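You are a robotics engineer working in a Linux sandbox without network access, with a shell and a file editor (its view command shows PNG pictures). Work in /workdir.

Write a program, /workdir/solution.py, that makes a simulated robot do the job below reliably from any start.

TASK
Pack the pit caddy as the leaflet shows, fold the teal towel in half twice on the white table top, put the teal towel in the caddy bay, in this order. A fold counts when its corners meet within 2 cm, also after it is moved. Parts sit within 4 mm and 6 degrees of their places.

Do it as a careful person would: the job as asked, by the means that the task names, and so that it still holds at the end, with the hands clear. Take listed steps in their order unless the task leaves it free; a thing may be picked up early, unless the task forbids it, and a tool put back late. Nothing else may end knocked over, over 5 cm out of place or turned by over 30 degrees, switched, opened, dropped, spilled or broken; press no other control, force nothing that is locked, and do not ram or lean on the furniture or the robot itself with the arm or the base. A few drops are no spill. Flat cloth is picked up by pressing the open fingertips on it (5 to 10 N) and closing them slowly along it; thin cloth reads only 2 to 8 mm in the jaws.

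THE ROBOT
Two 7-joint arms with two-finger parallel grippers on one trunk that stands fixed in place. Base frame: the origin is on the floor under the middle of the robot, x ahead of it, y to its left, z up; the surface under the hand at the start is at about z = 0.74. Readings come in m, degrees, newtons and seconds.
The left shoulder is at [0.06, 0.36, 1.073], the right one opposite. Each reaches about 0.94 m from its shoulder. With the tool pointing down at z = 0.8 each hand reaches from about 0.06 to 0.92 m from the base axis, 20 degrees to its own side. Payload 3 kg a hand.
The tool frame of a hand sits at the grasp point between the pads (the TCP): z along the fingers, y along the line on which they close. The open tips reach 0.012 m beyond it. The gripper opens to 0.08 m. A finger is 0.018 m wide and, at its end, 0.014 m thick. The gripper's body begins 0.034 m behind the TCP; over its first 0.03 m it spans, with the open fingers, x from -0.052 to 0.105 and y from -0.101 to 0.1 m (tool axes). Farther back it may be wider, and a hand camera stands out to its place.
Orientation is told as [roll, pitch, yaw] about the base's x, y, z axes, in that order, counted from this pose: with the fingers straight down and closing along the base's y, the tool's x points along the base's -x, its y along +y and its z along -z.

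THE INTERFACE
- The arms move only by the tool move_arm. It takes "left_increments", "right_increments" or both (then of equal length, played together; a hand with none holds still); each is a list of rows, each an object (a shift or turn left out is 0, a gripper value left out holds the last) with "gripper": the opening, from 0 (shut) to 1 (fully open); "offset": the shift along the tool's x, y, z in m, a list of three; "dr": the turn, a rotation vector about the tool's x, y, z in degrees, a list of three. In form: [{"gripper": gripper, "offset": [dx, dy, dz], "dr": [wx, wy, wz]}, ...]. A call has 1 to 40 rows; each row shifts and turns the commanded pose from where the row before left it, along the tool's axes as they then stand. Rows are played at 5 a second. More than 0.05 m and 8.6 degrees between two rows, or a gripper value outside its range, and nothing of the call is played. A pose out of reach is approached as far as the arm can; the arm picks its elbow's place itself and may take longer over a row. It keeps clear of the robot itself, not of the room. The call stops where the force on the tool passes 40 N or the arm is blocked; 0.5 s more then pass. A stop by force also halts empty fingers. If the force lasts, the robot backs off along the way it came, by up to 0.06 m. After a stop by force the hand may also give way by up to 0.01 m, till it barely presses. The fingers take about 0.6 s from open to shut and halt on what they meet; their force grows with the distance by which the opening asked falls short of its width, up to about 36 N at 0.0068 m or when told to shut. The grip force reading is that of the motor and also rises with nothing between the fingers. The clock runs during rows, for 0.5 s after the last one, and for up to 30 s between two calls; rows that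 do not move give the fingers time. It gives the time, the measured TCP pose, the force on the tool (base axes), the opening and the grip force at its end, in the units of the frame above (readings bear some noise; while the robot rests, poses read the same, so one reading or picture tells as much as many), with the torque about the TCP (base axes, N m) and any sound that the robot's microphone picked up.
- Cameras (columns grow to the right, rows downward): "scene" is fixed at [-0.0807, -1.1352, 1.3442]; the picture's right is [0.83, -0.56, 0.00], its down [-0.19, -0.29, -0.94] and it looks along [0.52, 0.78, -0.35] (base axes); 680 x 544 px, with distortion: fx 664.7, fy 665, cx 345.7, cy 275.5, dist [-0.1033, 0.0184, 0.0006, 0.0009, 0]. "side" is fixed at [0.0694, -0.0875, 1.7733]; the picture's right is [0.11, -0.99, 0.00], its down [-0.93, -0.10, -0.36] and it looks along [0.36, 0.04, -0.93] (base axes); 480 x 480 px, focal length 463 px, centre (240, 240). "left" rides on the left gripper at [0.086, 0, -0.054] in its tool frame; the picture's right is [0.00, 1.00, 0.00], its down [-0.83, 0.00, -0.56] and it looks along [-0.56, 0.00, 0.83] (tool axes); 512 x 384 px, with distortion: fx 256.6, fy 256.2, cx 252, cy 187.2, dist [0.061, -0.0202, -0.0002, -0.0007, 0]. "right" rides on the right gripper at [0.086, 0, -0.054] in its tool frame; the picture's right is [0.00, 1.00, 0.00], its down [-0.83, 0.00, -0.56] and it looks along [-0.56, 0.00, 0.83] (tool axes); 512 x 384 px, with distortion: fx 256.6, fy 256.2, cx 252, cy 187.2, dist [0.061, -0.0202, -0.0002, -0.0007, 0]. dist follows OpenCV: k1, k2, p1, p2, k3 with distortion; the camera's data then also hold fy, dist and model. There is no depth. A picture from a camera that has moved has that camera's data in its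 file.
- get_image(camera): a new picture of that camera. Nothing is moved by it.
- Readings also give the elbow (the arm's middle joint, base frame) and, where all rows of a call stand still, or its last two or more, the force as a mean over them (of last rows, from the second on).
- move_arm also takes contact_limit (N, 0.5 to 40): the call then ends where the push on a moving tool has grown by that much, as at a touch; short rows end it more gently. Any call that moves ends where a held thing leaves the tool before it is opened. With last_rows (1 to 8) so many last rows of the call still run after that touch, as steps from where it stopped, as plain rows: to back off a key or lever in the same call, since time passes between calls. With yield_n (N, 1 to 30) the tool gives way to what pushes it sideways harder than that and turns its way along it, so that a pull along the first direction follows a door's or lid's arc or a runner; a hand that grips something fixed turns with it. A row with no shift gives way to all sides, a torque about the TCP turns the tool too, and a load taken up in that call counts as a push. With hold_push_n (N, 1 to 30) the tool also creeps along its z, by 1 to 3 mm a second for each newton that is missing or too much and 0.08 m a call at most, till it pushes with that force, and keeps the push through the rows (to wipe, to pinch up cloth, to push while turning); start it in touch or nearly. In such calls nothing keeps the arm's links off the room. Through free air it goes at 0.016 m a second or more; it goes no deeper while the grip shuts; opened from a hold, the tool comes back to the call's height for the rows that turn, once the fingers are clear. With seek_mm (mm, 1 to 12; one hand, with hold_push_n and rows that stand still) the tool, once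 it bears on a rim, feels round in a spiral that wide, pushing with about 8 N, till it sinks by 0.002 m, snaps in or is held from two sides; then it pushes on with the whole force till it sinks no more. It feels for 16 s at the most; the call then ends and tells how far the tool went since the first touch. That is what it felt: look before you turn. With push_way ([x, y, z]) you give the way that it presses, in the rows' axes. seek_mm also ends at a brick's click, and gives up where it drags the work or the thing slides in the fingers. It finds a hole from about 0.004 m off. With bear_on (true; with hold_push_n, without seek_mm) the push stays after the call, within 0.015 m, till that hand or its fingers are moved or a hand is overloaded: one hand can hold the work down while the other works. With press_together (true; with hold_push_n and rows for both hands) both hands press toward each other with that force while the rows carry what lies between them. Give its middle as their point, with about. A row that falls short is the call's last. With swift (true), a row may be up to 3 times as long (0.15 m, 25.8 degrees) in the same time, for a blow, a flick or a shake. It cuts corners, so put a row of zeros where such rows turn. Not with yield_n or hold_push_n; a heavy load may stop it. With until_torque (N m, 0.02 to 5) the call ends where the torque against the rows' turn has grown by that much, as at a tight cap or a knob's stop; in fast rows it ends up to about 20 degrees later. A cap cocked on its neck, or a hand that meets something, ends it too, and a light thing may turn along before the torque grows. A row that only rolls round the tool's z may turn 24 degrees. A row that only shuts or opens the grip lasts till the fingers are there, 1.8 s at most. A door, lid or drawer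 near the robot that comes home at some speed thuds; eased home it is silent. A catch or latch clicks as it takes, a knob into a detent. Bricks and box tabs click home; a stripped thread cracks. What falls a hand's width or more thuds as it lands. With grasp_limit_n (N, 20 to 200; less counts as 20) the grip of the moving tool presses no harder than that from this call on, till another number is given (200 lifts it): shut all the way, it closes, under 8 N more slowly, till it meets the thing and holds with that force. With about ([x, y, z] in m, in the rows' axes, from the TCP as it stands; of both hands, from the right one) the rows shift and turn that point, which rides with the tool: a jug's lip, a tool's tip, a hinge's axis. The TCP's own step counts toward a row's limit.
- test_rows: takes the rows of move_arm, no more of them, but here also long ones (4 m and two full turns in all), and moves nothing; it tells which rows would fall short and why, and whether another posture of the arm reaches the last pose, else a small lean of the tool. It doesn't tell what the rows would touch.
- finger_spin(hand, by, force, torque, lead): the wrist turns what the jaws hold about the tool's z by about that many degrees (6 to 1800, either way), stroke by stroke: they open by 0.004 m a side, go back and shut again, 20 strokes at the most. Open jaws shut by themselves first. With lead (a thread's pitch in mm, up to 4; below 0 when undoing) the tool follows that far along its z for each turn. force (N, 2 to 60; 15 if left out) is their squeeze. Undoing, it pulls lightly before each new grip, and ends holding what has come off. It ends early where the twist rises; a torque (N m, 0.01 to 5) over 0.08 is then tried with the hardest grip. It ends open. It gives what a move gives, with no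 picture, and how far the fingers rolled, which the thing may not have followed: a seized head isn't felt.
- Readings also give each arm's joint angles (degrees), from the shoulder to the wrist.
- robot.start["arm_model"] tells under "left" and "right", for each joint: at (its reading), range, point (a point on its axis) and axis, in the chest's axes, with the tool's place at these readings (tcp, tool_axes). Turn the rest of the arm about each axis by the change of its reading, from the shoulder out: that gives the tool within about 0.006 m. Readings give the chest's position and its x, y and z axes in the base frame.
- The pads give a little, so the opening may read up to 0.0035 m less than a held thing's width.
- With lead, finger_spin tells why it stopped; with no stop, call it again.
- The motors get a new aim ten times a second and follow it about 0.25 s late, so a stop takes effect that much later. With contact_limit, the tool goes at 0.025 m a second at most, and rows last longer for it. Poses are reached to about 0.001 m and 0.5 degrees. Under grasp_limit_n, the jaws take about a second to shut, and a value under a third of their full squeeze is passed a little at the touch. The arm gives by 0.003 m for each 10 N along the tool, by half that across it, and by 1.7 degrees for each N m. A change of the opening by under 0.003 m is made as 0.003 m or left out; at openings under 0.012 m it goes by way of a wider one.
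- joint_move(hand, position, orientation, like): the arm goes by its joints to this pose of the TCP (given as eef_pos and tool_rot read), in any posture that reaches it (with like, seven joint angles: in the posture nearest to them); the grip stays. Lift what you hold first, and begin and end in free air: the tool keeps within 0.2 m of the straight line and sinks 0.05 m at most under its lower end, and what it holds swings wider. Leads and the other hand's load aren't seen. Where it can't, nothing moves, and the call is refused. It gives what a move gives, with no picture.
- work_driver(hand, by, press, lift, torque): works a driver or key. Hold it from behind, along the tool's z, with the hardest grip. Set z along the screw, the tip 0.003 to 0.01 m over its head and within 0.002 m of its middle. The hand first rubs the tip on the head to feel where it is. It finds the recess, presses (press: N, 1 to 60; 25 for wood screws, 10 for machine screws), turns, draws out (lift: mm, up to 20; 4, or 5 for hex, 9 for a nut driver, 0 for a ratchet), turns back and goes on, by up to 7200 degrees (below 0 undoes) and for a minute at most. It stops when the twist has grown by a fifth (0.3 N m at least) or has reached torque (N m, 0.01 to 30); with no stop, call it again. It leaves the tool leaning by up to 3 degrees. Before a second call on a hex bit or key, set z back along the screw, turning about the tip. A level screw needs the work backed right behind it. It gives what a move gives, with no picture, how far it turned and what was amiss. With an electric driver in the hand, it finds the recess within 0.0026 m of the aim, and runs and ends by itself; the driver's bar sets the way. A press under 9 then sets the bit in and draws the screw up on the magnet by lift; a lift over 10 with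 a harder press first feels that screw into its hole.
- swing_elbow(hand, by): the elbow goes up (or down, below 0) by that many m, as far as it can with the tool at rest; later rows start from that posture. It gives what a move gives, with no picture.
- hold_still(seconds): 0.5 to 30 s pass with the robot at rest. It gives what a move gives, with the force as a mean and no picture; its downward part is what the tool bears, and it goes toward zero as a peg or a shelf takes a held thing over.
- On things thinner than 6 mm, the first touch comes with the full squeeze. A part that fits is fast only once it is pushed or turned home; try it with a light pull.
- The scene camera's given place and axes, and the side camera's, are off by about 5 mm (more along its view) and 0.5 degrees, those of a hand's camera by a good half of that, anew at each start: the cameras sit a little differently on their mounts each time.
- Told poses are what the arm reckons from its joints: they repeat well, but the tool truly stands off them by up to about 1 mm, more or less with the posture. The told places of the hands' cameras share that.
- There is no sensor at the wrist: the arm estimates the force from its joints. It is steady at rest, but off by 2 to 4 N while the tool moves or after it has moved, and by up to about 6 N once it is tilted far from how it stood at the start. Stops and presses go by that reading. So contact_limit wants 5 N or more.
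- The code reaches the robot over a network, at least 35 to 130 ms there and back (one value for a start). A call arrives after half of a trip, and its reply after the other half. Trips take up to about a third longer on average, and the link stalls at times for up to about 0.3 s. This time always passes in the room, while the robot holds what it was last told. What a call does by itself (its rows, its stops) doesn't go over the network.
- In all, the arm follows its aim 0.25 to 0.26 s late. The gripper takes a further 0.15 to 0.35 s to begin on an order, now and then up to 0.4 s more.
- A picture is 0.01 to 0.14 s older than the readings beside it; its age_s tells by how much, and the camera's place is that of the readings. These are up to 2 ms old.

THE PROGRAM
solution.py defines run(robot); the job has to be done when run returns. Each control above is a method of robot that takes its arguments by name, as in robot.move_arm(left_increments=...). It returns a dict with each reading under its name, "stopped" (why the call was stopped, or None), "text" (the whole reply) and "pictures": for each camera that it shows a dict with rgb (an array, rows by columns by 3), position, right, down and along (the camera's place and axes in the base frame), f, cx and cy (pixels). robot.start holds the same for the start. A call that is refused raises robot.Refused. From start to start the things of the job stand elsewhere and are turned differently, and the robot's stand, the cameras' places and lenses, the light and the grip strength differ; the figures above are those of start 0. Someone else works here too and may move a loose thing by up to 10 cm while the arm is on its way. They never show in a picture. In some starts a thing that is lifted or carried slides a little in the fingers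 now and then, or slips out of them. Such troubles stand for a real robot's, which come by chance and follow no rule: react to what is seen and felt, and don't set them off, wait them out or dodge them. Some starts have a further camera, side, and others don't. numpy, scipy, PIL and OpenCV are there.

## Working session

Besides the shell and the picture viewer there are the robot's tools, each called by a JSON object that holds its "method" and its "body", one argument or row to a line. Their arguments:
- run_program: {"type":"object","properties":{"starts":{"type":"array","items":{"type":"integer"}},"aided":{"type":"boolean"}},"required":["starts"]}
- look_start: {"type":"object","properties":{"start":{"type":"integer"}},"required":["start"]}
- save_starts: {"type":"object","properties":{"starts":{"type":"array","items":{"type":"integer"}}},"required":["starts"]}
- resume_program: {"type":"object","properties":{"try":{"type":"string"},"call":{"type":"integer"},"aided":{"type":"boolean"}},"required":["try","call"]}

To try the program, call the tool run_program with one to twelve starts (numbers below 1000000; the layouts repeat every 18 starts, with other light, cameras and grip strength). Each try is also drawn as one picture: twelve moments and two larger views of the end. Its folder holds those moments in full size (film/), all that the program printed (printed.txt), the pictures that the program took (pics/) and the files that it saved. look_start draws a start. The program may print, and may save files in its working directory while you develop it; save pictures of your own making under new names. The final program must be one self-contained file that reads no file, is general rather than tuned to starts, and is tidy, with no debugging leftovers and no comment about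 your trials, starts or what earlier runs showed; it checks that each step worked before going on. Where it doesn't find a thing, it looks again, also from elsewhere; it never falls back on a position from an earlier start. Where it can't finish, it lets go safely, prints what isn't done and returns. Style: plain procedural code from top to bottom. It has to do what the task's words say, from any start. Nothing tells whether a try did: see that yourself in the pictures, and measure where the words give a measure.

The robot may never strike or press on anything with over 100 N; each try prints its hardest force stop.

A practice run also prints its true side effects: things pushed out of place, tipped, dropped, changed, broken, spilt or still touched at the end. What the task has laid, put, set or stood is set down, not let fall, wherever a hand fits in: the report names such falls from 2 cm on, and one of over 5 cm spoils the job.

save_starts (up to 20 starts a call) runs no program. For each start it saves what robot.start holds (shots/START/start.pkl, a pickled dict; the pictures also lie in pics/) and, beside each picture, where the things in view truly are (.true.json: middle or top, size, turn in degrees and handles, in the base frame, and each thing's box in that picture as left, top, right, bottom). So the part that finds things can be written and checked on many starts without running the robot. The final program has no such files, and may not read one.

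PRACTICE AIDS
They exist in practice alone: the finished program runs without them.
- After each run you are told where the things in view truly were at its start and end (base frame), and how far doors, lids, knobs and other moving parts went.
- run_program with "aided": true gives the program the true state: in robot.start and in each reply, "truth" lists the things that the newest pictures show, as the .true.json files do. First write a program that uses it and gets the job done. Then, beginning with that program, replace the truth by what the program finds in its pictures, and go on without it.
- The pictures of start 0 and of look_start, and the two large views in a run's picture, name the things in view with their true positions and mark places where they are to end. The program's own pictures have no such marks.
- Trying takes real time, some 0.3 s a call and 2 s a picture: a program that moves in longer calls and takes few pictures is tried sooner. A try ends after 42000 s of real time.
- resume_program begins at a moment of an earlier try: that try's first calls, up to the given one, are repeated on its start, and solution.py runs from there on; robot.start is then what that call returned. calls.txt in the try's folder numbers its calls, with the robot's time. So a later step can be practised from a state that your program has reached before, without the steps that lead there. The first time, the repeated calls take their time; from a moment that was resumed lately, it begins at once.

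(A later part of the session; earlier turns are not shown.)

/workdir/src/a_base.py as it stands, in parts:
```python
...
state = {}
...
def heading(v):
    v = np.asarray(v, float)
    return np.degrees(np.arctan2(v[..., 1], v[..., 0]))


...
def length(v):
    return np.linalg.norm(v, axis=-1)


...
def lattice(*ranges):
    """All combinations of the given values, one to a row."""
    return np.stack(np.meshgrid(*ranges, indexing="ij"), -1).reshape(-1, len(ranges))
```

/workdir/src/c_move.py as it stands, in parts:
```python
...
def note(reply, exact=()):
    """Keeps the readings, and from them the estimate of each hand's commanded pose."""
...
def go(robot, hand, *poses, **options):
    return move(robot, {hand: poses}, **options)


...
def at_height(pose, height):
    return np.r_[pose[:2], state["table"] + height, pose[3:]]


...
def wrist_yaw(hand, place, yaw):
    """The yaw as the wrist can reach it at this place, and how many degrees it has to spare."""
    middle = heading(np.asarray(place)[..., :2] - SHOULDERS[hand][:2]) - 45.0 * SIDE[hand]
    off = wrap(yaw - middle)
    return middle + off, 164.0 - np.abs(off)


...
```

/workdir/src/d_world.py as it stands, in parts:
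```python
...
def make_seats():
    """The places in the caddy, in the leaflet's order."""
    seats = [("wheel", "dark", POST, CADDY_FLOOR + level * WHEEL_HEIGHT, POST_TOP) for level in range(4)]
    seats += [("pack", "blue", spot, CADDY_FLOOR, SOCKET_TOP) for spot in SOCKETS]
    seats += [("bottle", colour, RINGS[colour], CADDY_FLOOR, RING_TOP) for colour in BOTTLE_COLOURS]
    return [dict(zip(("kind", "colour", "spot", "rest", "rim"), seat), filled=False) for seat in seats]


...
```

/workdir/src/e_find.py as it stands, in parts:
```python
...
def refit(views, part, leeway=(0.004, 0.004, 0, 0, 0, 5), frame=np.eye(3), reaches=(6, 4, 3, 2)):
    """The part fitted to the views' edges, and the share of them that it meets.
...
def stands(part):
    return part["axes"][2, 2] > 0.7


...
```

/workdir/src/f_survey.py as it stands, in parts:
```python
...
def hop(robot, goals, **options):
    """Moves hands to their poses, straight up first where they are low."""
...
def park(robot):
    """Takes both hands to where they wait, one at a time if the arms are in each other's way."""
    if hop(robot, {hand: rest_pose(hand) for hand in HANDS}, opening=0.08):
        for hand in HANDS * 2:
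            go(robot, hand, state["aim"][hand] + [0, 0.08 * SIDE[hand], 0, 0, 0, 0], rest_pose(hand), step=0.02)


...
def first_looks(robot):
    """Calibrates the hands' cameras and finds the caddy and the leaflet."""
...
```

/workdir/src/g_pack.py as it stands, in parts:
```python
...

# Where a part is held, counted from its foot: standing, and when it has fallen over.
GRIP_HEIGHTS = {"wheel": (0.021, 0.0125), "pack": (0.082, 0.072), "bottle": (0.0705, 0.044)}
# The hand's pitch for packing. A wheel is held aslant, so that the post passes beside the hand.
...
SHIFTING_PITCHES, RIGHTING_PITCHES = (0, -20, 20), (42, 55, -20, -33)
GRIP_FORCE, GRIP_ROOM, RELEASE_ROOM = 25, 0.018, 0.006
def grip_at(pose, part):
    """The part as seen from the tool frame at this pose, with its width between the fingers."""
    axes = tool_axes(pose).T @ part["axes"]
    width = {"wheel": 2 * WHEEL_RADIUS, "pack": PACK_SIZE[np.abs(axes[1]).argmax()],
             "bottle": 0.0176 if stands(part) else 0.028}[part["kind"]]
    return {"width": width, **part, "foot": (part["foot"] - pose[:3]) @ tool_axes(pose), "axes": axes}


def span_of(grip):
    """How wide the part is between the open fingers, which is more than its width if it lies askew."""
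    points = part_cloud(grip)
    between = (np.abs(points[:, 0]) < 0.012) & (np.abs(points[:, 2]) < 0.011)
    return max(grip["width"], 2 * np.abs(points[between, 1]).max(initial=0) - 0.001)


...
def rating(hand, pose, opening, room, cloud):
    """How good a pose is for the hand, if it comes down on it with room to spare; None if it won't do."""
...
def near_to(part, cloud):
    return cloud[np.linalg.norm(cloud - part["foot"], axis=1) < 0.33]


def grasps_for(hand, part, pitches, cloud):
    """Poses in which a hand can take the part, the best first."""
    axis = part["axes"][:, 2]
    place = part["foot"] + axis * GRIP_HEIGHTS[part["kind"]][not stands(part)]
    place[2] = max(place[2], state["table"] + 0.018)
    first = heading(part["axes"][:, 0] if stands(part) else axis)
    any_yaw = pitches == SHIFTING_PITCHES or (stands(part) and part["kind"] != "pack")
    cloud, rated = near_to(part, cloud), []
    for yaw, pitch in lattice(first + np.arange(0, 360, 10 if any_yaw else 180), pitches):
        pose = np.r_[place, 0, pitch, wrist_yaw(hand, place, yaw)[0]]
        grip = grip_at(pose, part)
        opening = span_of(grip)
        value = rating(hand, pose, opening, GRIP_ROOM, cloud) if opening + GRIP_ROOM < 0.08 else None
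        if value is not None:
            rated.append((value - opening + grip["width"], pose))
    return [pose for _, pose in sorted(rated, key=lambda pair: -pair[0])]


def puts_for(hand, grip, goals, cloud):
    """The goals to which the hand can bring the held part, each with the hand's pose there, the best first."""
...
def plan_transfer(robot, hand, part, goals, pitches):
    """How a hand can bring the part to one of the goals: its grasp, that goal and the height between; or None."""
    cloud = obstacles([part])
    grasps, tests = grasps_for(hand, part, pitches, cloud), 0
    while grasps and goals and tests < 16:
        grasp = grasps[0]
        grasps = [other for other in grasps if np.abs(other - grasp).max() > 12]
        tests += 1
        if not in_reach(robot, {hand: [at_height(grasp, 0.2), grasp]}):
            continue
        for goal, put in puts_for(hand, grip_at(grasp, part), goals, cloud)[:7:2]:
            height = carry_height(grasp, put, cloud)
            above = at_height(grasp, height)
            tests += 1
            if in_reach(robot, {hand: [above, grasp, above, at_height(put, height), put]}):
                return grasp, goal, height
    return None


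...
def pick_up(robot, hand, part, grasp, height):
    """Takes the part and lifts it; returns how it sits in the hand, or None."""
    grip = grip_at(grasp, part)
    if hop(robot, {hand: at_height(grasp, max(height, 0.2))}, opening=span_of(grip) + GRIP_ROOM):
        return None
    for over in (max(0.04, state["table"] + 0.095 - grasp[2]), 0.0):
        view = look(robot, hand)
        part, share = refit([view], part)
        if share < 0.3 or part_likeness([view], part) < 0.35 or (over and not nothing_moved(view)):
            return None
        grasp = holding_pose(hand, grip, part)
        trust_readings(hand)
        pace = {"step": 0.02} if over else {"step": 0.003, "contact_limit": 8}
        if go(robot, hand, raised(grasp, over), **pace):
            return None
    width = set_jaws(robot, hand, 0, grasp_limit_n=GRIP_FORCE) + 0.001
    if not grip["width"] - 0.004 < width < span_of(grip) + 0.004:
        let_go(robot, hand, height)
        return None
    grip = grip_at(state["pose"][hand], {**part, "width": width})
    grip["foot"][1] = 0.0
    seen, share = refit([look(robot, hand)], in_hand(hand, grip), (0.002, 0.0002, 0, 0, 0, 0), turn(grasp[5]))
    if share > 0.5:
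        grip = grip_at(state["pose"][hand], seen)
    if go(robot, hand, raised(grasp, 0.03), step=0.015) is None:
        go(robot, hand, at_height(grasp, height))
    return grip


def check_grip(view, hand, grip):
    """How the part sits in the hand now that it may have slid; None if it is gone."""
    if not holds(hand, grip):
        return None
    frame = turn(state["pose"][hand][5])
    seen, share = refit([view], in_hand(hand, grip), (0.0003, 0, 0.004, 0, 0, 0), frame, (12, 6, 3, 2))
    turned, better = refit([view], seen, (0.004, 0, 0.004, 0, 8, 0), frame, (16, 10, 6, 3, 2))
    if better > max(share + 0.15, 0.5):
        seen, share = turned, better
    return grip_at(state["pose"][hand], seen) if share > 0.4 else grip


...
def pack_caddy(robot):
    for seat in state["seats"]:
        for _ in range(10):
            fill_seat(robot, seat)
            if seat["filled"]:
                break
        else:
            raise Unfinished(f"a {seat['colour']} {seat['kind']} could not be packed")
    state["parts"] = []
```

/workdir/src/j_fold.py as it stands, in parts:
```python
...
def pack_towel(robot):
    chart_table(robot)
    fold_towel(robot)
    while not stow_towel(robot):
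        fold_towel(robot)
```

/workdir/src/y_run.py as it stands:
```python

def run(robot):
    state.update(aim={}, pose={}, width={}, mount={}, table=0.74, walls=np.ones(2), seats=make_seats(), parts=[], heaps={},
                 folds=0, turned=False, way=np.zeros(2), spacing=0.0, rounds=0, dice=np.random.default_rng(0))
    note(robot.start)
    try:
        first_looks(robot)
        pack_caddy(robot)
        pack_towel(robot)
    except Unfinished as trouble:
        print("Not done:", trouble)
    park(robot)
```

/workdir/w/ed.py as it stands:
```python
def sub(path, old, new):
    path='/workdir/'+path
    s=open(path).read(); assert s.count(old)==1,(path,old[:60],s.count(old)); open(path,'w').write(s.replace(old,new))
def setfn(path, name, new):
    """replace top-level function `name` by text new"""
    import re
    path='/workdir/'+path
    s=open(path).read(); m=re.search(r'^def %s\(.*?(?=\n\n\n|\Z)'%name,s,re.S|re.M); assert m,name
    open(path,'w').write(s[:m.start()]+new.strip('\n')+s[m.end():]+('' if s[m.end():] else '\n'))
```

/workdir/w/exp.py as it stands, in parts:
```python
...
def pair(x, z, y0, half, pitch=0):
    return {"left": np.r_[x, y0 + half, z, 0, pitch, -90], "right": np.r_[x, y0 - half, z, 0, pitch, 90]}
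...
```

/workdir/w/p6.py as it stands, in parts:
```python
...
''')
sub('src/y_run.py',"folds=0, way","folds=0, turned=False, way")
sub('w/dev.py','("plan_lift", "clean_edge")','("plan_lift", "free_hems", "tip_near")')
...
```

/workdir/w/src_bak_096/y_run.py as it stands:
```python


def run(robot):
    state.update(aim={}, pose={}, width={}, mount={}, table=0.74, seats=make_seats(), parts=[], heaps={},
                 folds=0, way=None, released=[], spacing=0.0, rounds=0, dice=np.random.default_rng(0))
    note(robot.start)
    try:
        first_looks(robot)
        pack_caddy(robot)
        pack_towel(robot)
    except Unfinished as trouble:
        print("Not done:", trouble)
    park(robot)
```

```bash
cd /workdir/w && cp -r ../src src_bak_100 && cat > p9.py <<'EOF'
from ed import *
f='src/g_pack.py'
sub(f,'''# Where a part is held, counted from its foot: standing, and when it has fallen over.
GRIP_HEIGHTS = {"wheel": (0.021, 0.0125), "pack": (0.082, 0.072), "bottle": (0.0705, 0.044)}''',
'''# Where a part is held, counted from its foot: when it stands, to stand it up, and where else it may be to shift it.
GRIP_HEIGHTS = {"wheel": (0.021, 0.0125), "pack": (0.082, 0.072, 0.048, 0.024), "bottle": (0.0705, 0.044, 0.02)}''')
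setfn(f,'grasps_for','''
def grasps_for(hand, part, pitches, cloud):
    """Poses in which a hand can take the part, the best first, without those that have failed twice."""
    axis, heights = part["axes"][:, 2], GRIP_HEIGHTS[part["kind"]]
    heights = heights[:1] if stands(part) else heights[1:] if pitches == SHIFTING_PITCHES else heights[1:2]
    first = heading(part["axes"][:, 0] if stands(part) else axis)
    any_yaw = pitches == SHIFTING_PITCHES or (stands(part) and part["kind"] != "pack")
    cloud, rated = near_to(part, cloud), []
    for height, yaw, pitch in lattice(heights, first + np.arange(0, 360, 10 if any_yaw else 180), pitches):
        place = np.maximum(part["foot"] + axis * height, [-1, -1, state["table"] + 0.018])
        pose = np.r_[place, 0, pitch, wrist_yaw(hand, place, yaw)[0]]
        grip = grip_at(pose, part)
        opening = span_of(grip)
        failures = sum(length((pose - old)[:3]) < 0.008 and length((pose - old)[3:]) < 15 for old in state["failed"])
        value = rating(hand, pose, opening, GRIP_ROOM, cloud) if opening + GRIP_ROOM < 0.08 and failures < 2 else None
        if value is not None:
            rated.append((value - opening + grip["width"] - 0.02 * (heights[0] - height), pose))
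    return [pose for _, pose in sorted(rated, key=lambda pair: -pair[0])]
''')
sub(f,'''        grasps = [other for other in grasps if np.abs(other - grasp).max() > 12]''',
'''        grasps = [other for other in grasps if np.abs(other - grasp).max() > 12 or length((other - grasp)[:3]) > 0.02]''')
sub(f,'''    grip = grip_at(grasp, part)
    if hop(robot, {hand: at_height(grasp, max(height, 0.2))}, opening=span_of(grip) + GRIP_ROOM):
        return None
''','''    grip, hover = grip_at(grasp, part), at_height(grasp, max(height, 0.2))
    hover[4] = max(hover[4], 0)
    state["failed"].append(grasp)
    if hop(robot, {hand: hover}, opening=span_of(grip) + GRIP_ROOM):
        return None
''')
sub(f,'''        go(robot, hand, at_height(grasp, height))
    return grip
''','''        go(robot, hand, at_height(grasp, height))
    state["failed"].pop()
    return grip
''')
sub(f,'''    turned, better = refit([view], seen, (0.004, 0, 0.004, 0, 8, 0), frame, (16, 10, 6, 3, 2))
    if better > max(share + 0.15, 0.5):
        seen, share = turned, better
''','''    for leeway in ((0.004, 0.002, 0.004, 0, 0, 0), (0.004, 0, 0.004, 0, 8, 0)):
        freer, better = refit([view], seen, leeway, frame, (16, 10, 6, 3, 2))
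        if better > max(share + 0.15, 0.5):
            seen, share = freer, better
''')
sub(f,'''        for _ in range(10):
            fill_seat''','''        for _ in range(16):
            fill_seat''')
setfn('src/y_run.py','run','''
def run(robot):
    state.update(aim={}, pose={}, width={}, mount={}, table=0.74, walls=np.ones(2), seats=make_seats(), parts=[],
                 failed=[], heaps={}, folds=0, way=np.zeros(2), spacing=0.0, rounds=0, dice=np.random.default_rng(0))
    note(robot.start)
    try:
        first_looks(robot)
        pack_caddy(robot)
        pack_towel(robot)
    except Unfinished as trouble:
        print("Not done:", trouble)
    park(robot)
''')
EOF
python3 p9.py && cd .. && cat src/h_towel_see.py src/i_towel.py
```

```text
# ---------------------------------------------------------------- seeing the towel

TOWEL_LONG, TOWEL_SHORT = 0.389, 0.275
OUTLINE_GAP = 0.002


def plan_view(views, name, low, high, gap, height=0.002):
    """A layer as seen from above on a level: one map for each view, NaN where it doesn't show."""
    xs, ys = np.arange(low[0], high[0], gap), np.arange(low[1], high[1], gap)
    cells = lattice(xs, ys, [state["table"] + height])
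    return np.array([sample(layer(view, name), project(view, cells)).reshape(len(xs), len(ys)) for view in views])


def towel_outline(views, low, high, gap=0.001, height=0.002):
    """The outline of the teal patch that the views agree on, counterclockwise; or None."""
    teal = np.nan_to_num(np.fmin.reduce(plan_view(views, "teal", low, high, gap, height)))
    teal = cv2.morphologyEx(cv2.GaussianBlur(teal, (0, 0), 0.8), cv2.MORPH_CLOSE, np.ones((5, 5), np.uint8))
    patches, _ = cv2.findContours(np.uint8(teal > 0.45), cv2.RETR_EXTERNAL, cv2.CHAIN_APPROX_NONE)
    patch = max(patches, key=cv2.contourArea, default=None)
    if patch is None or cv2.contourArea(patch) * gap ** 2 < 0.001:
        return None
    line = ndimage.gaussian_filter1d(patch[:, 0, ::-1] * gap + np.asarray(low)[:2], 1.5, axis=0, mode="wrap")
    line = line[::int(np.sign(area_of(line)))]
    along = np.r_[0, np.cumsum(length(np.diff(line, axis=0)))]
    return np.c_[tuple(np.interp(np.arange(0, along[-1], OUTLINE_GAP), along, line[:, k]) for k in (0, 1))]


def area_of(outline):
    return np.sum(outline[:, 0] * np.roll(outline[:, 1], -1) - outline[:, 1] * np.roll(outline[:, 0], -1)) / 2


def left_of(way):
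    return np.asarray(way)[..., ::-1] * [-1, 1]


def straight_run(points):
    """The line along which these points set out: a point on it, its way, and how far they keep to it."""
    for count in range(8, min(len(points), 30), 2):
        middle = points[2:count].mean(axis=0)
        way = unit((points[2:count] - middle).T @ np.arange(count - 2))
        if count > 8 and np.abs((points[2:count] - middle) @ left_of(way)).max() > 0.0015:
            break
        run = middle, way, count * OUTLINE_GAP
    return run


def flatness(views, tip, inward):
    """How evenly the cloth is shaded behind a corner, from 0 (in folds) to 1 (flat)."""
    reach, aside = lattice(span(0.012, 0.065, 0.003), span(-25, 25, 5)).T
    points = np.c_[tip + reach[:, None] * direction(heading(inward) + aside), 0 * reach + state["table"] + 0.002]
    shades = [np.log(sample(cv2.GaussianBlur(layer(view, "bright"), (0, 0), 1), project(view, points)) + 0.001)
              for view in views]
    return ramp(np.mean([shade.std() for shade in shades if np.isfinite(shade).all()] or 1), 0.12, 0.06)


def corners_of(outline, views):
    """The outline's pointed places, each with the odds of its being a corner of the towel, the likeliest first."""
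    tiny, sharp, pointed, wide = (wrap(heading(np.roll(outline, -reach, axis=0) - outline)
                                       - heading(outline - np.roll(outline, reach, axis=0))) for reach in (4, 8, 20, 40))
    ahead = (outline - outline.mean(axis=0)) @ state["way"]
    odds = np.exp(1.3 * ramp(tiny, 20, 70) + 1.4 * ramp(pointed, 30, 120) + 0.011 * wide
                  + 28 * area_of(outline) - 6 * ahead - 3.6) * np.where(ahead > 0.02, 0.05 ** bool(state["folds"]), 1)
    corners = []
    for index in np.flatnonzero((sharp > 25) & (sharp == ndimage.maximum_filter1d(sharp, 21, mode="wrap"))):
        onward = np.roll(outline, -index, axis=0)
        (a, way_a, run_a), (b, way_b, run_b) = straight_run(onward), straight_run(np.roll(onward[::-1], 1, axis=0))
        angle = (heading(way_b) - heading(way_a)) % 360
        tip = a + way_a * np.linalg.lstsq(np.c_[way_a, -way_b], b - a, rcond=None)[0][0]
        inward = direction(heading(way_a) + angle / 2)
        square = (np.exp(-((angle - 92) / 18) ** 2) * ramp(length(outline - tip).min(), 0.008, 0.004)
                  * (0.4 + 0.3 * ramp(run_a, 0.016, 0.05) + 0.3 * ramp(run_b, 0.016, 0.05))) > 0.25
        if not square:
            tip, inward = onward[0], left_of(unit(onward[12] - onward[-12]))
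        corners.append({"tip": tip, "inward": inward, "square": square, "score": odds[index] / (1 + odds[index]),
                        "flat": flatness(views, tip, inward) > 0.4 and state["folds"] < 2})
    return sorted(corners, key=lambda corner: -corner["score"])


def rectangle_of(outline):
    """The four corners of the outline's straight sides, counterclockwise from a long side; and its worst stray."""
    corners = cv2.boxPoints(cv2.minAreaRect(np.float32(outline))).astype(float)
    corners = corners[::int(np.sign(area_of(corners)))]
    if length(corners[1] - corners[0]) < length(corners[2] - corners[1]):
        corners = np.roll(corners, 1, axis=0)
    for _ in range(3):
        normals = left_of(unit(np.roll(corners, -1, axis=0) - corners))
        off = dot(outline[:, None] - corners, normals)
        side = off.argmin(axis=1)
        lines = [cv2.fitLine(np.float32(outline[side == k] * 1000), cv2.DIST_HUBER, 0, 0.01, 0.01).ravel()
                 for k in range(4) if np.sum(side == k) > 5]
        if len(lines) < 4:
            break
        corners = np.array([a[2:] + a[:2] * np.linalg.lstsq(np.c_[a[:2], -b[:2]], b[2:] - a[2:], rcond=None)[0][0]
                            for a, b in zip(np.roll(lines, 1, axis=0), lines)], float) / 1000
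    missing = length(outline[:, None] - corners).min(axis=0).max()
    return corners, max(np.abs(off.min(axis=1)).max(), missing * 0.7)


def free_hems(outline, way):
    """The long hems that lie straight at their full length, each as its two ends, counterclockwise.

    A side that was held may be folded in, so only the one that trailed along this way counts,
    unless the towel shows its full width. The corners themselves may be curled.
    """
    corners, hems = rectangle_of(outline)[0], []
    for first, second in (corners[:2], corners[2:]):
        ahead = unit(second - first)
        along, depth = (outline - first) @ ahead, (outline - first) @ left_of(ahead)
        flanks = [along[(depth > 0.03) & (depth < 0.09) & (side * (along - TOWEL_LONG / 2) > 0)] for side in (-1, 1)]
        if min(map(len, flanks)) < 20 or max(map(np.ptp, flanks)) > 0.02:
            continue
        start, end = map(np.median, flanks)
        base = depth[(depth < 0.1) & (along > start + 0.045) & (along < end - 0.045)]
        tucked = TOWEL_SHORT - np.median(depth[depth > 0.16].tolist() or 0)
        if (abs(end - start - TOWEL_LONG) < 0.018 and len(base) and np.abs(base).max() < 0.013
                and -0.02 < tucked < (0.1 if left_of(ahead) @ way > 0.7 else 0.022)):
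            hems.append(first + np.outer([start, end], ahead))
    return hems


def hem_corners(outline, hem):
    """The hem's ends as corners to scoop it up by, moved along it to where it isn't curled."""
    ahead = unit(hem[1] - hem[0])
    along = (outline[np.abs((outline - hem[0]) @ left_of(ahead)) < 0.005] - hem[0]) @ ahead
    tips = hem[0] + np.outer(np.clip([along.min(), along.max()], 0, length(hem[1] - hem[0])), ahead)
    return [{"tip": tip, "inward": unit(left_of(ahead) + side * ahead), "square": True, "flat": True, "score": 3.0}
            for tip, side in zip(tips, (1, -1))]


def tips_of(outline):
    """Where the sides of the spread towel meet, counterclockwise from a long side, and how much cloth lacks at each."""
    corners, tips = rectangle_of(outline)[0], []
    for corner, *ends in zip(corners, np.roll(corners, 1, axis=0), np.roll(corners, -1, axis=0)):
        sides = unit(np.array(ends) - corner)
        spots = (outline - corner) @ np.linalg.pinv(sides)
        flanks = [spots[(np.abs(spots[:, 1 - k] - 0.045) < 0.02) & (spots[:, k] < 0.015), k] for k in (0, 1)]
        tips.append(corner + [np.median(flank.tolist() or 0) for flank in flanks] @ sides)
    tips = np.array(tips)
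    short = np.tile([TOWEL_LONG, TOWEL_SHORT], 2) - 0.009 - length(np.roll(tips, -1, axis=0) - tips)
    return tips, np.max([length(outline[:, None] - tips).min(axis=0), short, np.roll(short, 1)], axis=0)


def loop_of(outline, way, along, across, ragged):
    """The middle and the outward way of the folded side that led along this way; None unless the fold is neat.

    Neat is a rectangle of about this size along that side and across it. If the corners of the
    layers don't meet, one layer stands out and the rectangle is too large or too ragged.
    """
    corners, stray = rectangle_of(outline)
    sides = np.roll(corners, -1, axis=0) - corners
    lead = (-left_of(unit(sides)) @ way).argmax()
    excess = length(np.roll(sides, -lead, axis=0)) - [along, across] * 2
    if stray > ragged or excess.max() > 0.010 or excess.min() < -0.021:
        return None
    outward = unit(-left_of(sides[lead] - sides[lead - 2]))
    return corners.mean(axis=0) + outward * ((corners[lead] + sides[lead] / 2 - corners.mean(axis=0)) @ outward), outward


def edge_near(view, spot, outward):
    """The towel's edge where it is expected at this spot, as seen from near; None if it isn't there."""
    steps = np.arange(-0.025, 0.0251, 0.0005)
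    spots = spot + steps[:, None, None] * outward + span(-0.015, 0.015, 0.003)[:, None] * left_of(outward)
    points = np.dstack([spots, np.full(spots.shape[:2], state["table"] + 0.003)])
    teal = np.nan_to_num(sample(layer(view, "teal"), project(view, points))) > 0.45
    if teal[:20].mean() < 0.7 or teal[-20:].mean() > 0.3:
        return None
    return spot + outward * np.median(steps[-1 - teal[::-1].argmax(axis=0)])


def work_area():
    """The low and high corner of the part of the table where the towel is looked for."""
    x, y = state["walls"] - ROOM
    return np.array([state.get("front", x - 0.30), y - 0.95]), np.array([x + 0.48, y + 0.2])


def centre_of(outline):
    return (outline.min(axis=0) + outline.max(axis=0)) / 2


def front_edge(views):
    """Where the white table top begins."""
    x, y = state["walls"] - ROOM
    white = np.nan_to_num(plan_view(views, "white", [x - 0.3, y - 0.65], [x, y - 0.2], 0.002)).max(axis=0)
    return x - 0.294 + 0.002 * np.flatnonzero(white.mean(axis=1) < 0.3).max(initial=0)


def chart_table(robot):
    """Notes where the towel and the other heap of cloth lie, and how much room each spot of the table has."""
    x, y = state["walls"] - ROOM
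    spots = (("right", 0.0, -0.88, 20), ("right", 0.1, -0.5, 5), ("left", 0.0, -0.3, 20))
    views = [look_from(robot, hand, np.array([x + ahead, y + aside, state["table"] + 0.36, 0, pitch, 0]))
             for hand, ahead, aside, pitch in spots]
    state.setdefault("front", front_edge(views))
    low, high = work_area()
    outline = towel_outline(views, low, high)
    if outline is None:
        raise Unfinished("the towel was not found")
    state["towel"] = centre_of(outline)
    cells = lattice(np.arange(low[0], high[0], 0.01), np.arange(low[1], high[1], 0.01), [state["table"]])
    state["heaps"] = {"shirt": heap_cloud(views, "yellow", cells[cells[:, 1] < y - 0.25], 0.10)}
    bare = np.nan_to_num([plan_view(views, name, low, high, 0.01) for name in ("white", "teal")]).max(axis=(0, 1))
    bare = ndimage.binary_closing(np.pad(bare > 0.4, 2), iterations=2)
    to_rim = ndimage.distance_transform_edt(bare)[2:-2, 2:-2] * 0.01 - 0.02
    to_things = cKDTree(obstacles()[:, :2]).query(cells[:, :2])[0].reshape(to_rim.shape)
    state["room"] = np.minimum(2 * to_rim, to_things)


def room_at(spots):
    return np.nan_to_num(sample(state["room"].T, (spots[..., :2] - work_area()[0]) / 0.01))


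def stand_back(robot):
    """Takes the hands up and away from each other, and raises the elbows."""
    aims = state["aim"]
    apart = min(aims["left"][1] - aims["right"][1] - 0.34, 0)
    ways = {hand: [roomy(hand, np.r_[aims[hand][0], aims[hand][1] + share * apart * (hand == "right"),
                                     max(aims[hand][2], state["table"] + height), aims[hand][3:]])
                   for share, height in ((0.3, 0.16), (1, SAFE_HEIGHT))] for hand in HANDS}
    if move(robot, ways):
        for hand in HANDS[::-1] * 2:
            go(robot, hand, ways[hand][1], step=0.02)
    for hand in HANDS:
        note(robot.swing_elbow(hand=hand, by=0.2))
    unwind(robot)


def see_towel(robot):
    """Looks at the towel from two sides; returns its outline and its likely corners."""
    def vantage():
        return np.clip(state["towel"], [0.45, -0.4], [0.6, 0.15])

    for _ in range(3):
        stand_back(robot)
        x, y = vantage()
        poses = {hand: roomy(hand, [x - 0.09 * side, y + 0.145 * side, state["table"] + 0.36, 0, -3, -90 * side])
                 for hand, side in SIDE.items()}
        if move(robot, abreast(poses), opening=0.08):
            park(robot)
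        views = [look(robot, hand) for hand in HANDS]
        outline = towel_outline(views, *work_area())
        if outline is None:
            chart_table(robot)
            continue
        state["towel"] = centre_of(outline)
        if abs(vantage()[1] - y) < max(0.26 - np.ptp(outline[:, 1]) / 2, 0.035):
            break
    if outline is None:
        raise Unfinished("the towel was not found")
    return outline, corners_of(outline, views)


# ---------------------------------------------------------------- handling the towel

NIP_OPENING, NIP_PUSH, FINGERTIP = 0.045, 5.5, np.array([0.018, 0.014, 0.012])
FLAP = 0.038  # A hem is scooped up with one fingertip beside it and the other one this far in.
NIP_PITCHES = (-15, 12)
STROKE_ROLL = 1.2
NEAT_TIP = 0.0085  # A corner that falls short by more than this is curled or folded in.
MOST_ASKEW = 105  # The line between the hands may turn this far before the arms cross.


def fingertips_down(spot, yaw, pitch):
    """The poses at which the lowest line of the fingertips lies on the table, midway over the spot."""
    spot, yaw, pitch = np.asarray(spot, float), np.asarray(yaw, float), np.asarray(pitch, float)
    edge, (cos, sin) = np.sign(pitch) * FINGERTIP[0] / 2, np.moveaxis(direction(pitch), -1, 0)
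    place = spot - direction(yaw) * (edge * cos - FINGERTIP[2] * sin)[..., None]
    height = state["table"] + FINGERTIP[2] * cos + edge * sin
    return np.stack(np.broadcast_arrays(place[..., 0], place[..., 1], height, 0.0, pitch, yaw), -1)


def abreast(goals, starts=None):
    """Ways to the goals on which two hands swing round each other, so that neither crosses the other's place."""
    ways = {hand: segment((starts or state["aim"])[hand], goal, 5) for hand, goal in goals.items()}
    if len(goals) == 2:
        middles, gaps = (ways["left"] + ways["right"])[:, :2] / 2, (ways["left"] - ways["right"])[[0, -1], :2]
        halves = direction(90 + segment(*wrap(heading(gaps) - 90), 5)) * segment(*length(gaps), 5)[:, None] / 2
        for hand in goals:
            ways[hand][:, :2] = middles + SIDE[hand] * halves
    return {hand: way[1:] for hand, way in ways.items()}


def corner_nips(hand, corner, facing):
< truncated lines 285-390 >
..._long * ramp(area_of(outline), 0.06, 0.08))
    return (0.01 + 0.29 * ramp(area_of(outline), 0.09, 0.07) + promise) * (1 - 0.65 * repeated) * ramp(gap, 0.06, 0.2)


def inner_spots(outline):
    spots = lattice(*map(span, outline.min(axis=0), outline.max(axis=0), (0.025, 0.025)))
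    return spots[[cv2.pointPolygonTest(np.float32(outline), spot, True) > 0.006 for spot in spots.tolist()]]


def ground_at(spot):
    """How far over the table cloth lies here."""
    return CADDY_FLOOR * (np.abs(caddy_spots(spot)) < CADDY_HALF).all()


def plan_lift(robot, outline, corners):
    """Chooses two corners to lift the towel by, or else one, or else any spot; returns each hand's corner and pose.

    A little chance is mixed in, so that a choice that leads nowhere isn't made over and over.
    """
    plans, cloud = [], obstacles()
    corners = [(corner, corner["score"] * state["dice"].uniform(0.75, 1.25)) for corner in corners[:7]]
    for (left, left_score), (right, right_score) in permutations(corners, 2):
        gap = left["tip"] - right["tip"]
        if length(gap) > 0.17 and abs(wrap(heading(gap) - 90)) < MOST_ASKEW:
            facings, picks = {"left": heading(-gap), "right": heading(gap)}, dict(zip(HANDS, (left, right)))
            poses = {hand: corner_nips(hand, picks[hand], facings[hand])[order]
                     for hand, order in zip(HANDS, lattice(range(6), range(6)).T)}
            loads = effort({hand: np.stack([poses[hand], raised(poses[hand], 0.12)], 1) for hand in HANDS}, apart=0.12)
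            square = sum(direction(2 * (poses[hand][:, 5] - facings[hand]))[:, 0] for hand in HANDS)
            ease = (0.66 + 0.17 * square) * (1 - 0.2 * sum(cramped(hand, poses[hand]) for hand in HANDS))
            merits = left_score * right_score * pair_merit(outline, left["tip"], right["tip"]) * ease
            plans += [(merits[k], loads[k], picks, {hand: poses[hand][k] for hand in HANDS}) for k in range(len(loads))]
    for hand, (corner, score), facing in product(HANDS, corners, (-90, 90)):
        plans += [(0.012 * score, effort({hand: np.array([pose, raised(pose, 0.12)])}), {hand: corner}, {hand: pose})
                  for pose in corner_nips(hand, corner, facing)]
    for hand, spot, yaw in product(HANDS, inner_spots(outline), (-90, 0, 90)):
        pose = raised(fingertips_down(spot, state["caddy"][2] + yaw, NIP_PITCHES[1]), ground_at(spot))
        plans.append((1e-7 / length(spot - corners[0][0]["tip"]), effort({hand: pose[None]}), {}, {hand: pose}))
    tests = Counter()
    for _, load, picks, poses in sorted(plans, key=lambda plan: -plan[0] * (1 - 0.35 * plan[1])):
        handy = load < 1 and all(can_nip(hand, pose) for hand, pose in poses.items())
        sort = (bool(picks), *poses)
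        if handy and tests[sort] < 12 and free_hands(poses.values(), cloud):
            tests[sort] += 1
            make_way(robot, poses)
            if can_approach(robot, poses):
                return picks, poses
    return {}, {}


def approach(poses, height=0.26):
    """The ways on which the hands, from high over the table, come to hover over these poses."""
    ways = abreast({hand: at_height(pose, height) for hand, pose in poses.items()})
    return {hand: np.array([*ways[hand], raised(pose, 0.12)]) for hand, pose in poses.items()}


def can_approach(robot, poses, height=0.26):
    ways = approach(poses, height)
    return effort(ways) < 1.15 and in_reach(robot, {hand: [*ways[hand], raised(poses[hand], 0.003)] for hand in poses})


# Hanging cloth is laid along a course: how far the hands have travelled, and how high the fingertips are.
# A frame tells where: the place at which the hands' middle ends, the heading square to the line between
# the hands, and the lead, which is 1 if they travel along that heading and -1 if against it.

def travel(frames):
    return direction(frames[..., 2]) * frames[..., 3:]


def free_frames(headings, leads, depth, width):
    """The frames in which cloth of this size lands on the bare table, with a cost for lack of room."""
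    x, y = state["walls"] - ROOM
    frames = lattice(span(x - 0.14, x + 0.31, 0.025), span(y - 0.66, y - 0.16, 0.025), headings, leads)
    rim = lattice(np.linspace(-depth, 0.04, 5), np.linspace(-width / 2, width / 2, 5))
    ahead = travel(frames)[:, None]
    room = room_at(frames[:, None, :2] + ahead * rim[:, :1] + left_of(ahead) * rim[:, 1:]).min(axis=1)
    return frames[room > 0.01], 4 * np.maximum(0.08 - room[room > 0.01], 0)


def lay_ways(frames, pitches, spacing, course):
    ahead, ways = travel(frames)[:, None], {}
    for hand, pitch in pitches.items():
        spots = (frames[:, None, :2] + ahead * (course[:, :1] - course[-1, 0])
                 + left_of(direction(frames[:, 2:3])) * SIDE[hand] * spacing / 2)
        yaw = wrist_yaw(hand, frames, frames[:, 2] - 90 * SIDE[hand])[0]
        ways[hand] = fingertips_down(spots, yaw[:, None], pitch) + course[:, 1:] * np.eye(6)[2]
        ways[hand][..., :2] = spots
    return ways


def rate_lays(frames, costs, hands, spacing, course, tilts=(NIP_PITCHES, NIP_PITCHES), apart=0.09):
    """The frames that the arms can manage, each with its cost and the hands' ways."""
    lays = []
    for pitches in lattice(*tilts[:len(hands)]) if len(frames) else ():
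        ways = lay_ways(frames, dict(zip(hands, pitches)), spacing, course)
        idle = {hand: np.broadcast_to(state["aim"][hand], (len(frames), len(course), 6)) for hand in HANDS}
        loads = effort({**idle, **ways}, apart)
        lays += [(costs[k] + max(loads[k], 0.3) - 0.002 * sum(pitches), frames[k],
                  {hand: ways[hand][k] for hand in ways}) for k in np.flatnonzero(loads < 1.1)]
    return lays


def reach_lay(robot, lays):
    """Takes the hanging cloth to the start of the best lay that is free and in reach; returns the ways on, or None."""
    cloud, tried = obstacles(), []
    for _, frame, ways in sorted(lays, key=lambda lay: lay[0])[:1500]:
        if len(tried) > 14 or any(length((frame - other) * [1, 1, 0.003, 1]) < 0.04 for other in tried):
            continue
        if all(free_hands(way[:0:-1], cloud) for way in ways.values()):
            tried.append(frame)
            lead_in = abreast({hand: way[0] for hand, way in ways.items()})
            if (effort(lead_in) < max(effort(ways), 0.95) + 0.2
                    and in_reach(robot, {hand: [*lead_in[hand], *way[1:]] for hand, way in ways.items()})):
                state.update(way=travel(frame), towel=frame[:2].copy())
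                return None if move(robot, lead_in, step=0.02) else {hand: way[1:] for hand, way in ways.items()}
    return None


def give_up(robot):
    """Lowers whatever cloth the hands hold to the table and leaves it there."""
    hands = [hand for hand in HANDS if has_cloth(hand)]
    for height in np.arange(0.03, SAFE_HEIGHT, 0.03) if hands else ():
        lowered = {hand: [at_height(state["aim"][hand], height)] for hand in hands}
        if all(free_hands(way, obstacles()) for way in lowered.values()):
            move(robot, lowered, step=0.02)
            state["towel"] = np.mean([state["aim"][hand][:2] for hand in hands], axis=0)
            break
    leave_cloth(robot, hands)
    state.update(folds=0, way=np.zeros(2))


def lift(robot, hands, height):
    """Lifts the cloth gently; False if a hand has lost it."""
    move(robot, {hand: [at_height(state["aim"][hand], height)] for hand in hands}, step=0.018)
    return all(has_cloth(hand) for hand in hands)


def pull_taut(robot, widest):
    """Moves the hands apart till the cloth between them is straight; returns their distance."""
    def apart(by, **options):
        way = np.r_[unit((state["aim"]["left"] - state["aim"]["right"])[:2]), 0, 0, 0, 0]
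        move(robot, {hand: [state["aim"][hand] + way * SIDE[hand] * by / 2] for hand in HANDS}, **options)

    def spacing():
        return length((state["pose"]["left"] - state["pose"]["right"])[:2])

    apart(widest - spacing(), step=0.0035, contact_limit=5)
    apart(-0.008)
    return spacing()


def hang_out(robot, hands):
    """Holds the towel up over the middle of the free table; returns the hands that still have it and their distance."""
    if not lift(robot, hands, 0.2 if len(hands) == 2 else 0.36):
        return go_on_alone(robot, hands)
    gap = length((state["aim"]["left"] - state["aim"]["right"])[:2])
    half, height = (gap / 2 - 0.005, 0.4) if len(hands) == 2 else (0.05, 0.48)
    middle = np.array([0.48, state["walls"][1] - ROOM[1] - 0.42, state["table"] + height, 0, -15, 0])
    move(robot, abreast({hand: middle + SIDE[hand] * np.array([0, half, 0, 0, 0, -90]) for hand in hands}), step=0.03)
    spacing = pull_taut(robot, 0.46) if len(hands) == 2 and all(map(has_cloth, hands)) else 0.0
    return (hands, spacing) if all(map(has_cloth, hands)) else go_on_alone(robot, hands)


def go_on_alone(robot, hands):
    """Takes a hand that has lost the towel out of the way, and hangs the towel from the other one."""
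    for hand in filter(has_cloth, hands):
        make_way(robot, [hand])
        return hang_out(robot, [hand])
    return [], 0.0


def lift_towel(robot, outline, corners):
    """Lifts the towel by two corners, or else by one, and lets it hang.

    Returns the hands that hold it, their distance, and to which side of them the hem hangs out:
    from -2 to 2, with 1 for each flat corner whose flap points ahead.
    """
    picks, poses = plan_lift(robot, outline, corners)
    scoops, state["folds"] = [hand for hand in picks if picks[hand]["flat"]], 0
    if not poses or move(robot, approach(poses), opening=NIP_OPENING) or not take_cloth(robot, poses, scoops):
        return [], 0.0, 0.0
    hands, state["spacing"] = hang_out(robot, list(poses))
    flaps = [-SIDE[hand] * np.sign(picks[hand]["inward"] @ direction(poses[hand][5] + 90)) * (1 if hand in scoops else 0.5)
             for hand in hands if picks]
    return hands, state["spacing"], sum(flaps)


def pair_effort(first, second):
    """How hard it would be to pinch cloth at both of these places at once; from about 1 on it can't be done."""
    things, efforts = cKDTree(obstacles()), []
    for spots, pitches in product(((first, second), (second, first)), lattice(NIP_PITCHES, NIP_PITCHES)):
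        poses = {hand: fingertips_down(spot, wrist_yaw(hand, spot, heading(other - spot))[0], pitch)[:, None]
                 for hand, spot, other, pitch in zip(HANDS, spots, spots[::-1], pitches)}
        troubles = [effort(poses, apart=0.11), (np.abs(wrap(heading(spots[0] - spots[1]) - 90)) - 65) / (MOST_ASKEW - 65)]
        for hand, spot in zip(HANDS, spots):
            room = things.query(arm_points(hand, poses[hand])[:, 0, -3:], distance_upper_bound=0.1)[0].min(axis=1)
            troubles += [(0.1 - room) / 0.05, (0.07 - room_at(spot)) / 0.05, cramped(hand, spot)]
        efforts.append(np.max(troubles, axis=0) + 0.004 * sum(pitches - NIP_PITCHES[0]))
    return np.min(efforts, axis=0)


def flat_lays(hands, spacing, flaps, hang, share):
    """The ways of laying the hanging towel out, rated also by how well it can be taken next.

    Its lower end meets the table at a slant, so that it trails and isn't folded under.
    """
    course = np.array([[0, hang + 0.03], [0.08, hang - 0.02], [(hang + 0.05) * share, 0.012 if abs(flaps) == 2 else 0.03]])
    headings = np.arange(-60, 61, 10) if spacing else np.arange(-180, 180, 15)
    frames, costs = free_frames(headings, [-1, 1], course[-1, 0] - 0.03, max(spacing + 0.05, 0.2))
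    lays = rate_lays(frames, costs + 0.3 * flaps ** 2 * (frames[:, 3] * flaps < 0), hands, spacing, course)
    frames = np.reshape([frame for _, frame, _ in lays], (-1, 4))
    held, back, aside = frames[:, :2], -hang * travel(frames), spacing / 2 * left_of(travel(frames))
    if spacing > TOWEL_SHORT:
        later = np.mean([pair_effort(held + part * back + aside, held + part * back - aside) for part in (0.45, 1)], axis=0)
    else:
        later = np.min([pair_effort(held + side * aside, held + side * aside + back) for side in (-1, 1)], axis=0)
    slack = (1 - share) * (14 if spacing > TOWEL_SHORT else 3)
    return [(cost + slack + 2 * max(load, 0.3), *rest) for (cost, *rest), load in zip(lays, later)]


def lay_flat(robot, hands, spacing, flaps, turn_over):
    """Lays the hanging towel out, at its full length if there is room, and if it can with the side up that is asked."""
    hang = np.interp(spacing, [0, 0.1, 0.24, 0.35], [0.42, 0.36, 0.36, 0.24 if abs(flaps) == 2 else 0.255])
    for shares in ((1.0, 0.85), (0.6,)):
        ways = reach_lay(robot, [lay for share in shares
                                 for lay in flat_lays(hands, spacing, -flaps if turn_over else flaps, hang, share)])
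        if ways and not move(robot, ways, step=0.014):
            state["towel"] -= state["way"] * hang / 2
            return leave_cloth(robot, hands)
    give_up(robot)


def stroke(robot, hand, pose, outward):
    """Presses the shut fingertips on the cloth and opens them: one holds it down, the other skims outward over it."""
    side = float(np.sign(tool_axes(pose)[:2, 1] @ outward))
    pose = pose + [0, 0, 0, STROKE_ROLL * side, 0, 0]
    if hop(robot, {hand: raised(pose, 0.16)}, opening=0) or go(robot, hand, raised(pose, 0.025), step=0.03):
        return False
    trust_readings(hand)
    go(robot, hand, raised(pose, 0.006), contact_limit=8)
    skim = [{"gripper": part, "offset": [0, side * 0.04 / 9, 0]} for part in np.linspace(0, 1, 10)[1:].tolist()]
    note(robot.move_arm(**{hand + "_increments": [{}] * 4 + skim + [{}]}, hold_push_n=5,
                        push_way=(-UP @ tool_axes(pose)).tolist()), exact=[hand])
    return not go(robot, hand, raised(state["aim"][hand], 0.16))


def smooth_corner(robot, tip, outward, reach=0.07):
    """Strokes a corner flat from so far inside it; False if no hand gets there."""
    plans, cloud = [], obstacles()
    for hand, askew, back, side, pitch in product(HANDS, (0, -30, 30), (0, 0.02), (-90, 90), (0, -8, 8)):
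        way = direction(heading(outward) + askew)
        spot = tip - 0.01 * outward - (reach + back - 0.01) * way
        pose = raised(fingertips_down(spot, wrist_yaw(hand, spot, heading(way) + side)[0], pitch), ground_at(spot))
        poses = np.array([pose, pose + np.r_[0.04 * way, 0, 0, 0, 0]])
        load = effort({hand: poses})
        if load < 1.3 and can_nip(hand, pose):
            cost = max(load, 0.5) + 0.4 * cramped(hand, spot) + 0.02 * abs(pitch) + 0.007 * abs(askew) + 12 * back
            plans.append((cost + 0.0005 * abs(pose[5] - state["aim"][hand][5]), hand, poses, way))
    for _, hand, (pose, end), way in sorted(plans, key=lambda plan: plan[0]):
        if free_hands([pose], cloud, 0, 0.004) and free_hands([end], cloud, 0.08, 0.004):
            make_way(robot, [hand])
            if in_reach(robot, {hand: [raised(pose, 0.16), raised(pose, 0.003), raised(end, 0.003)]}):
                return stroke(robot, hand, pose, way)
    return False
```

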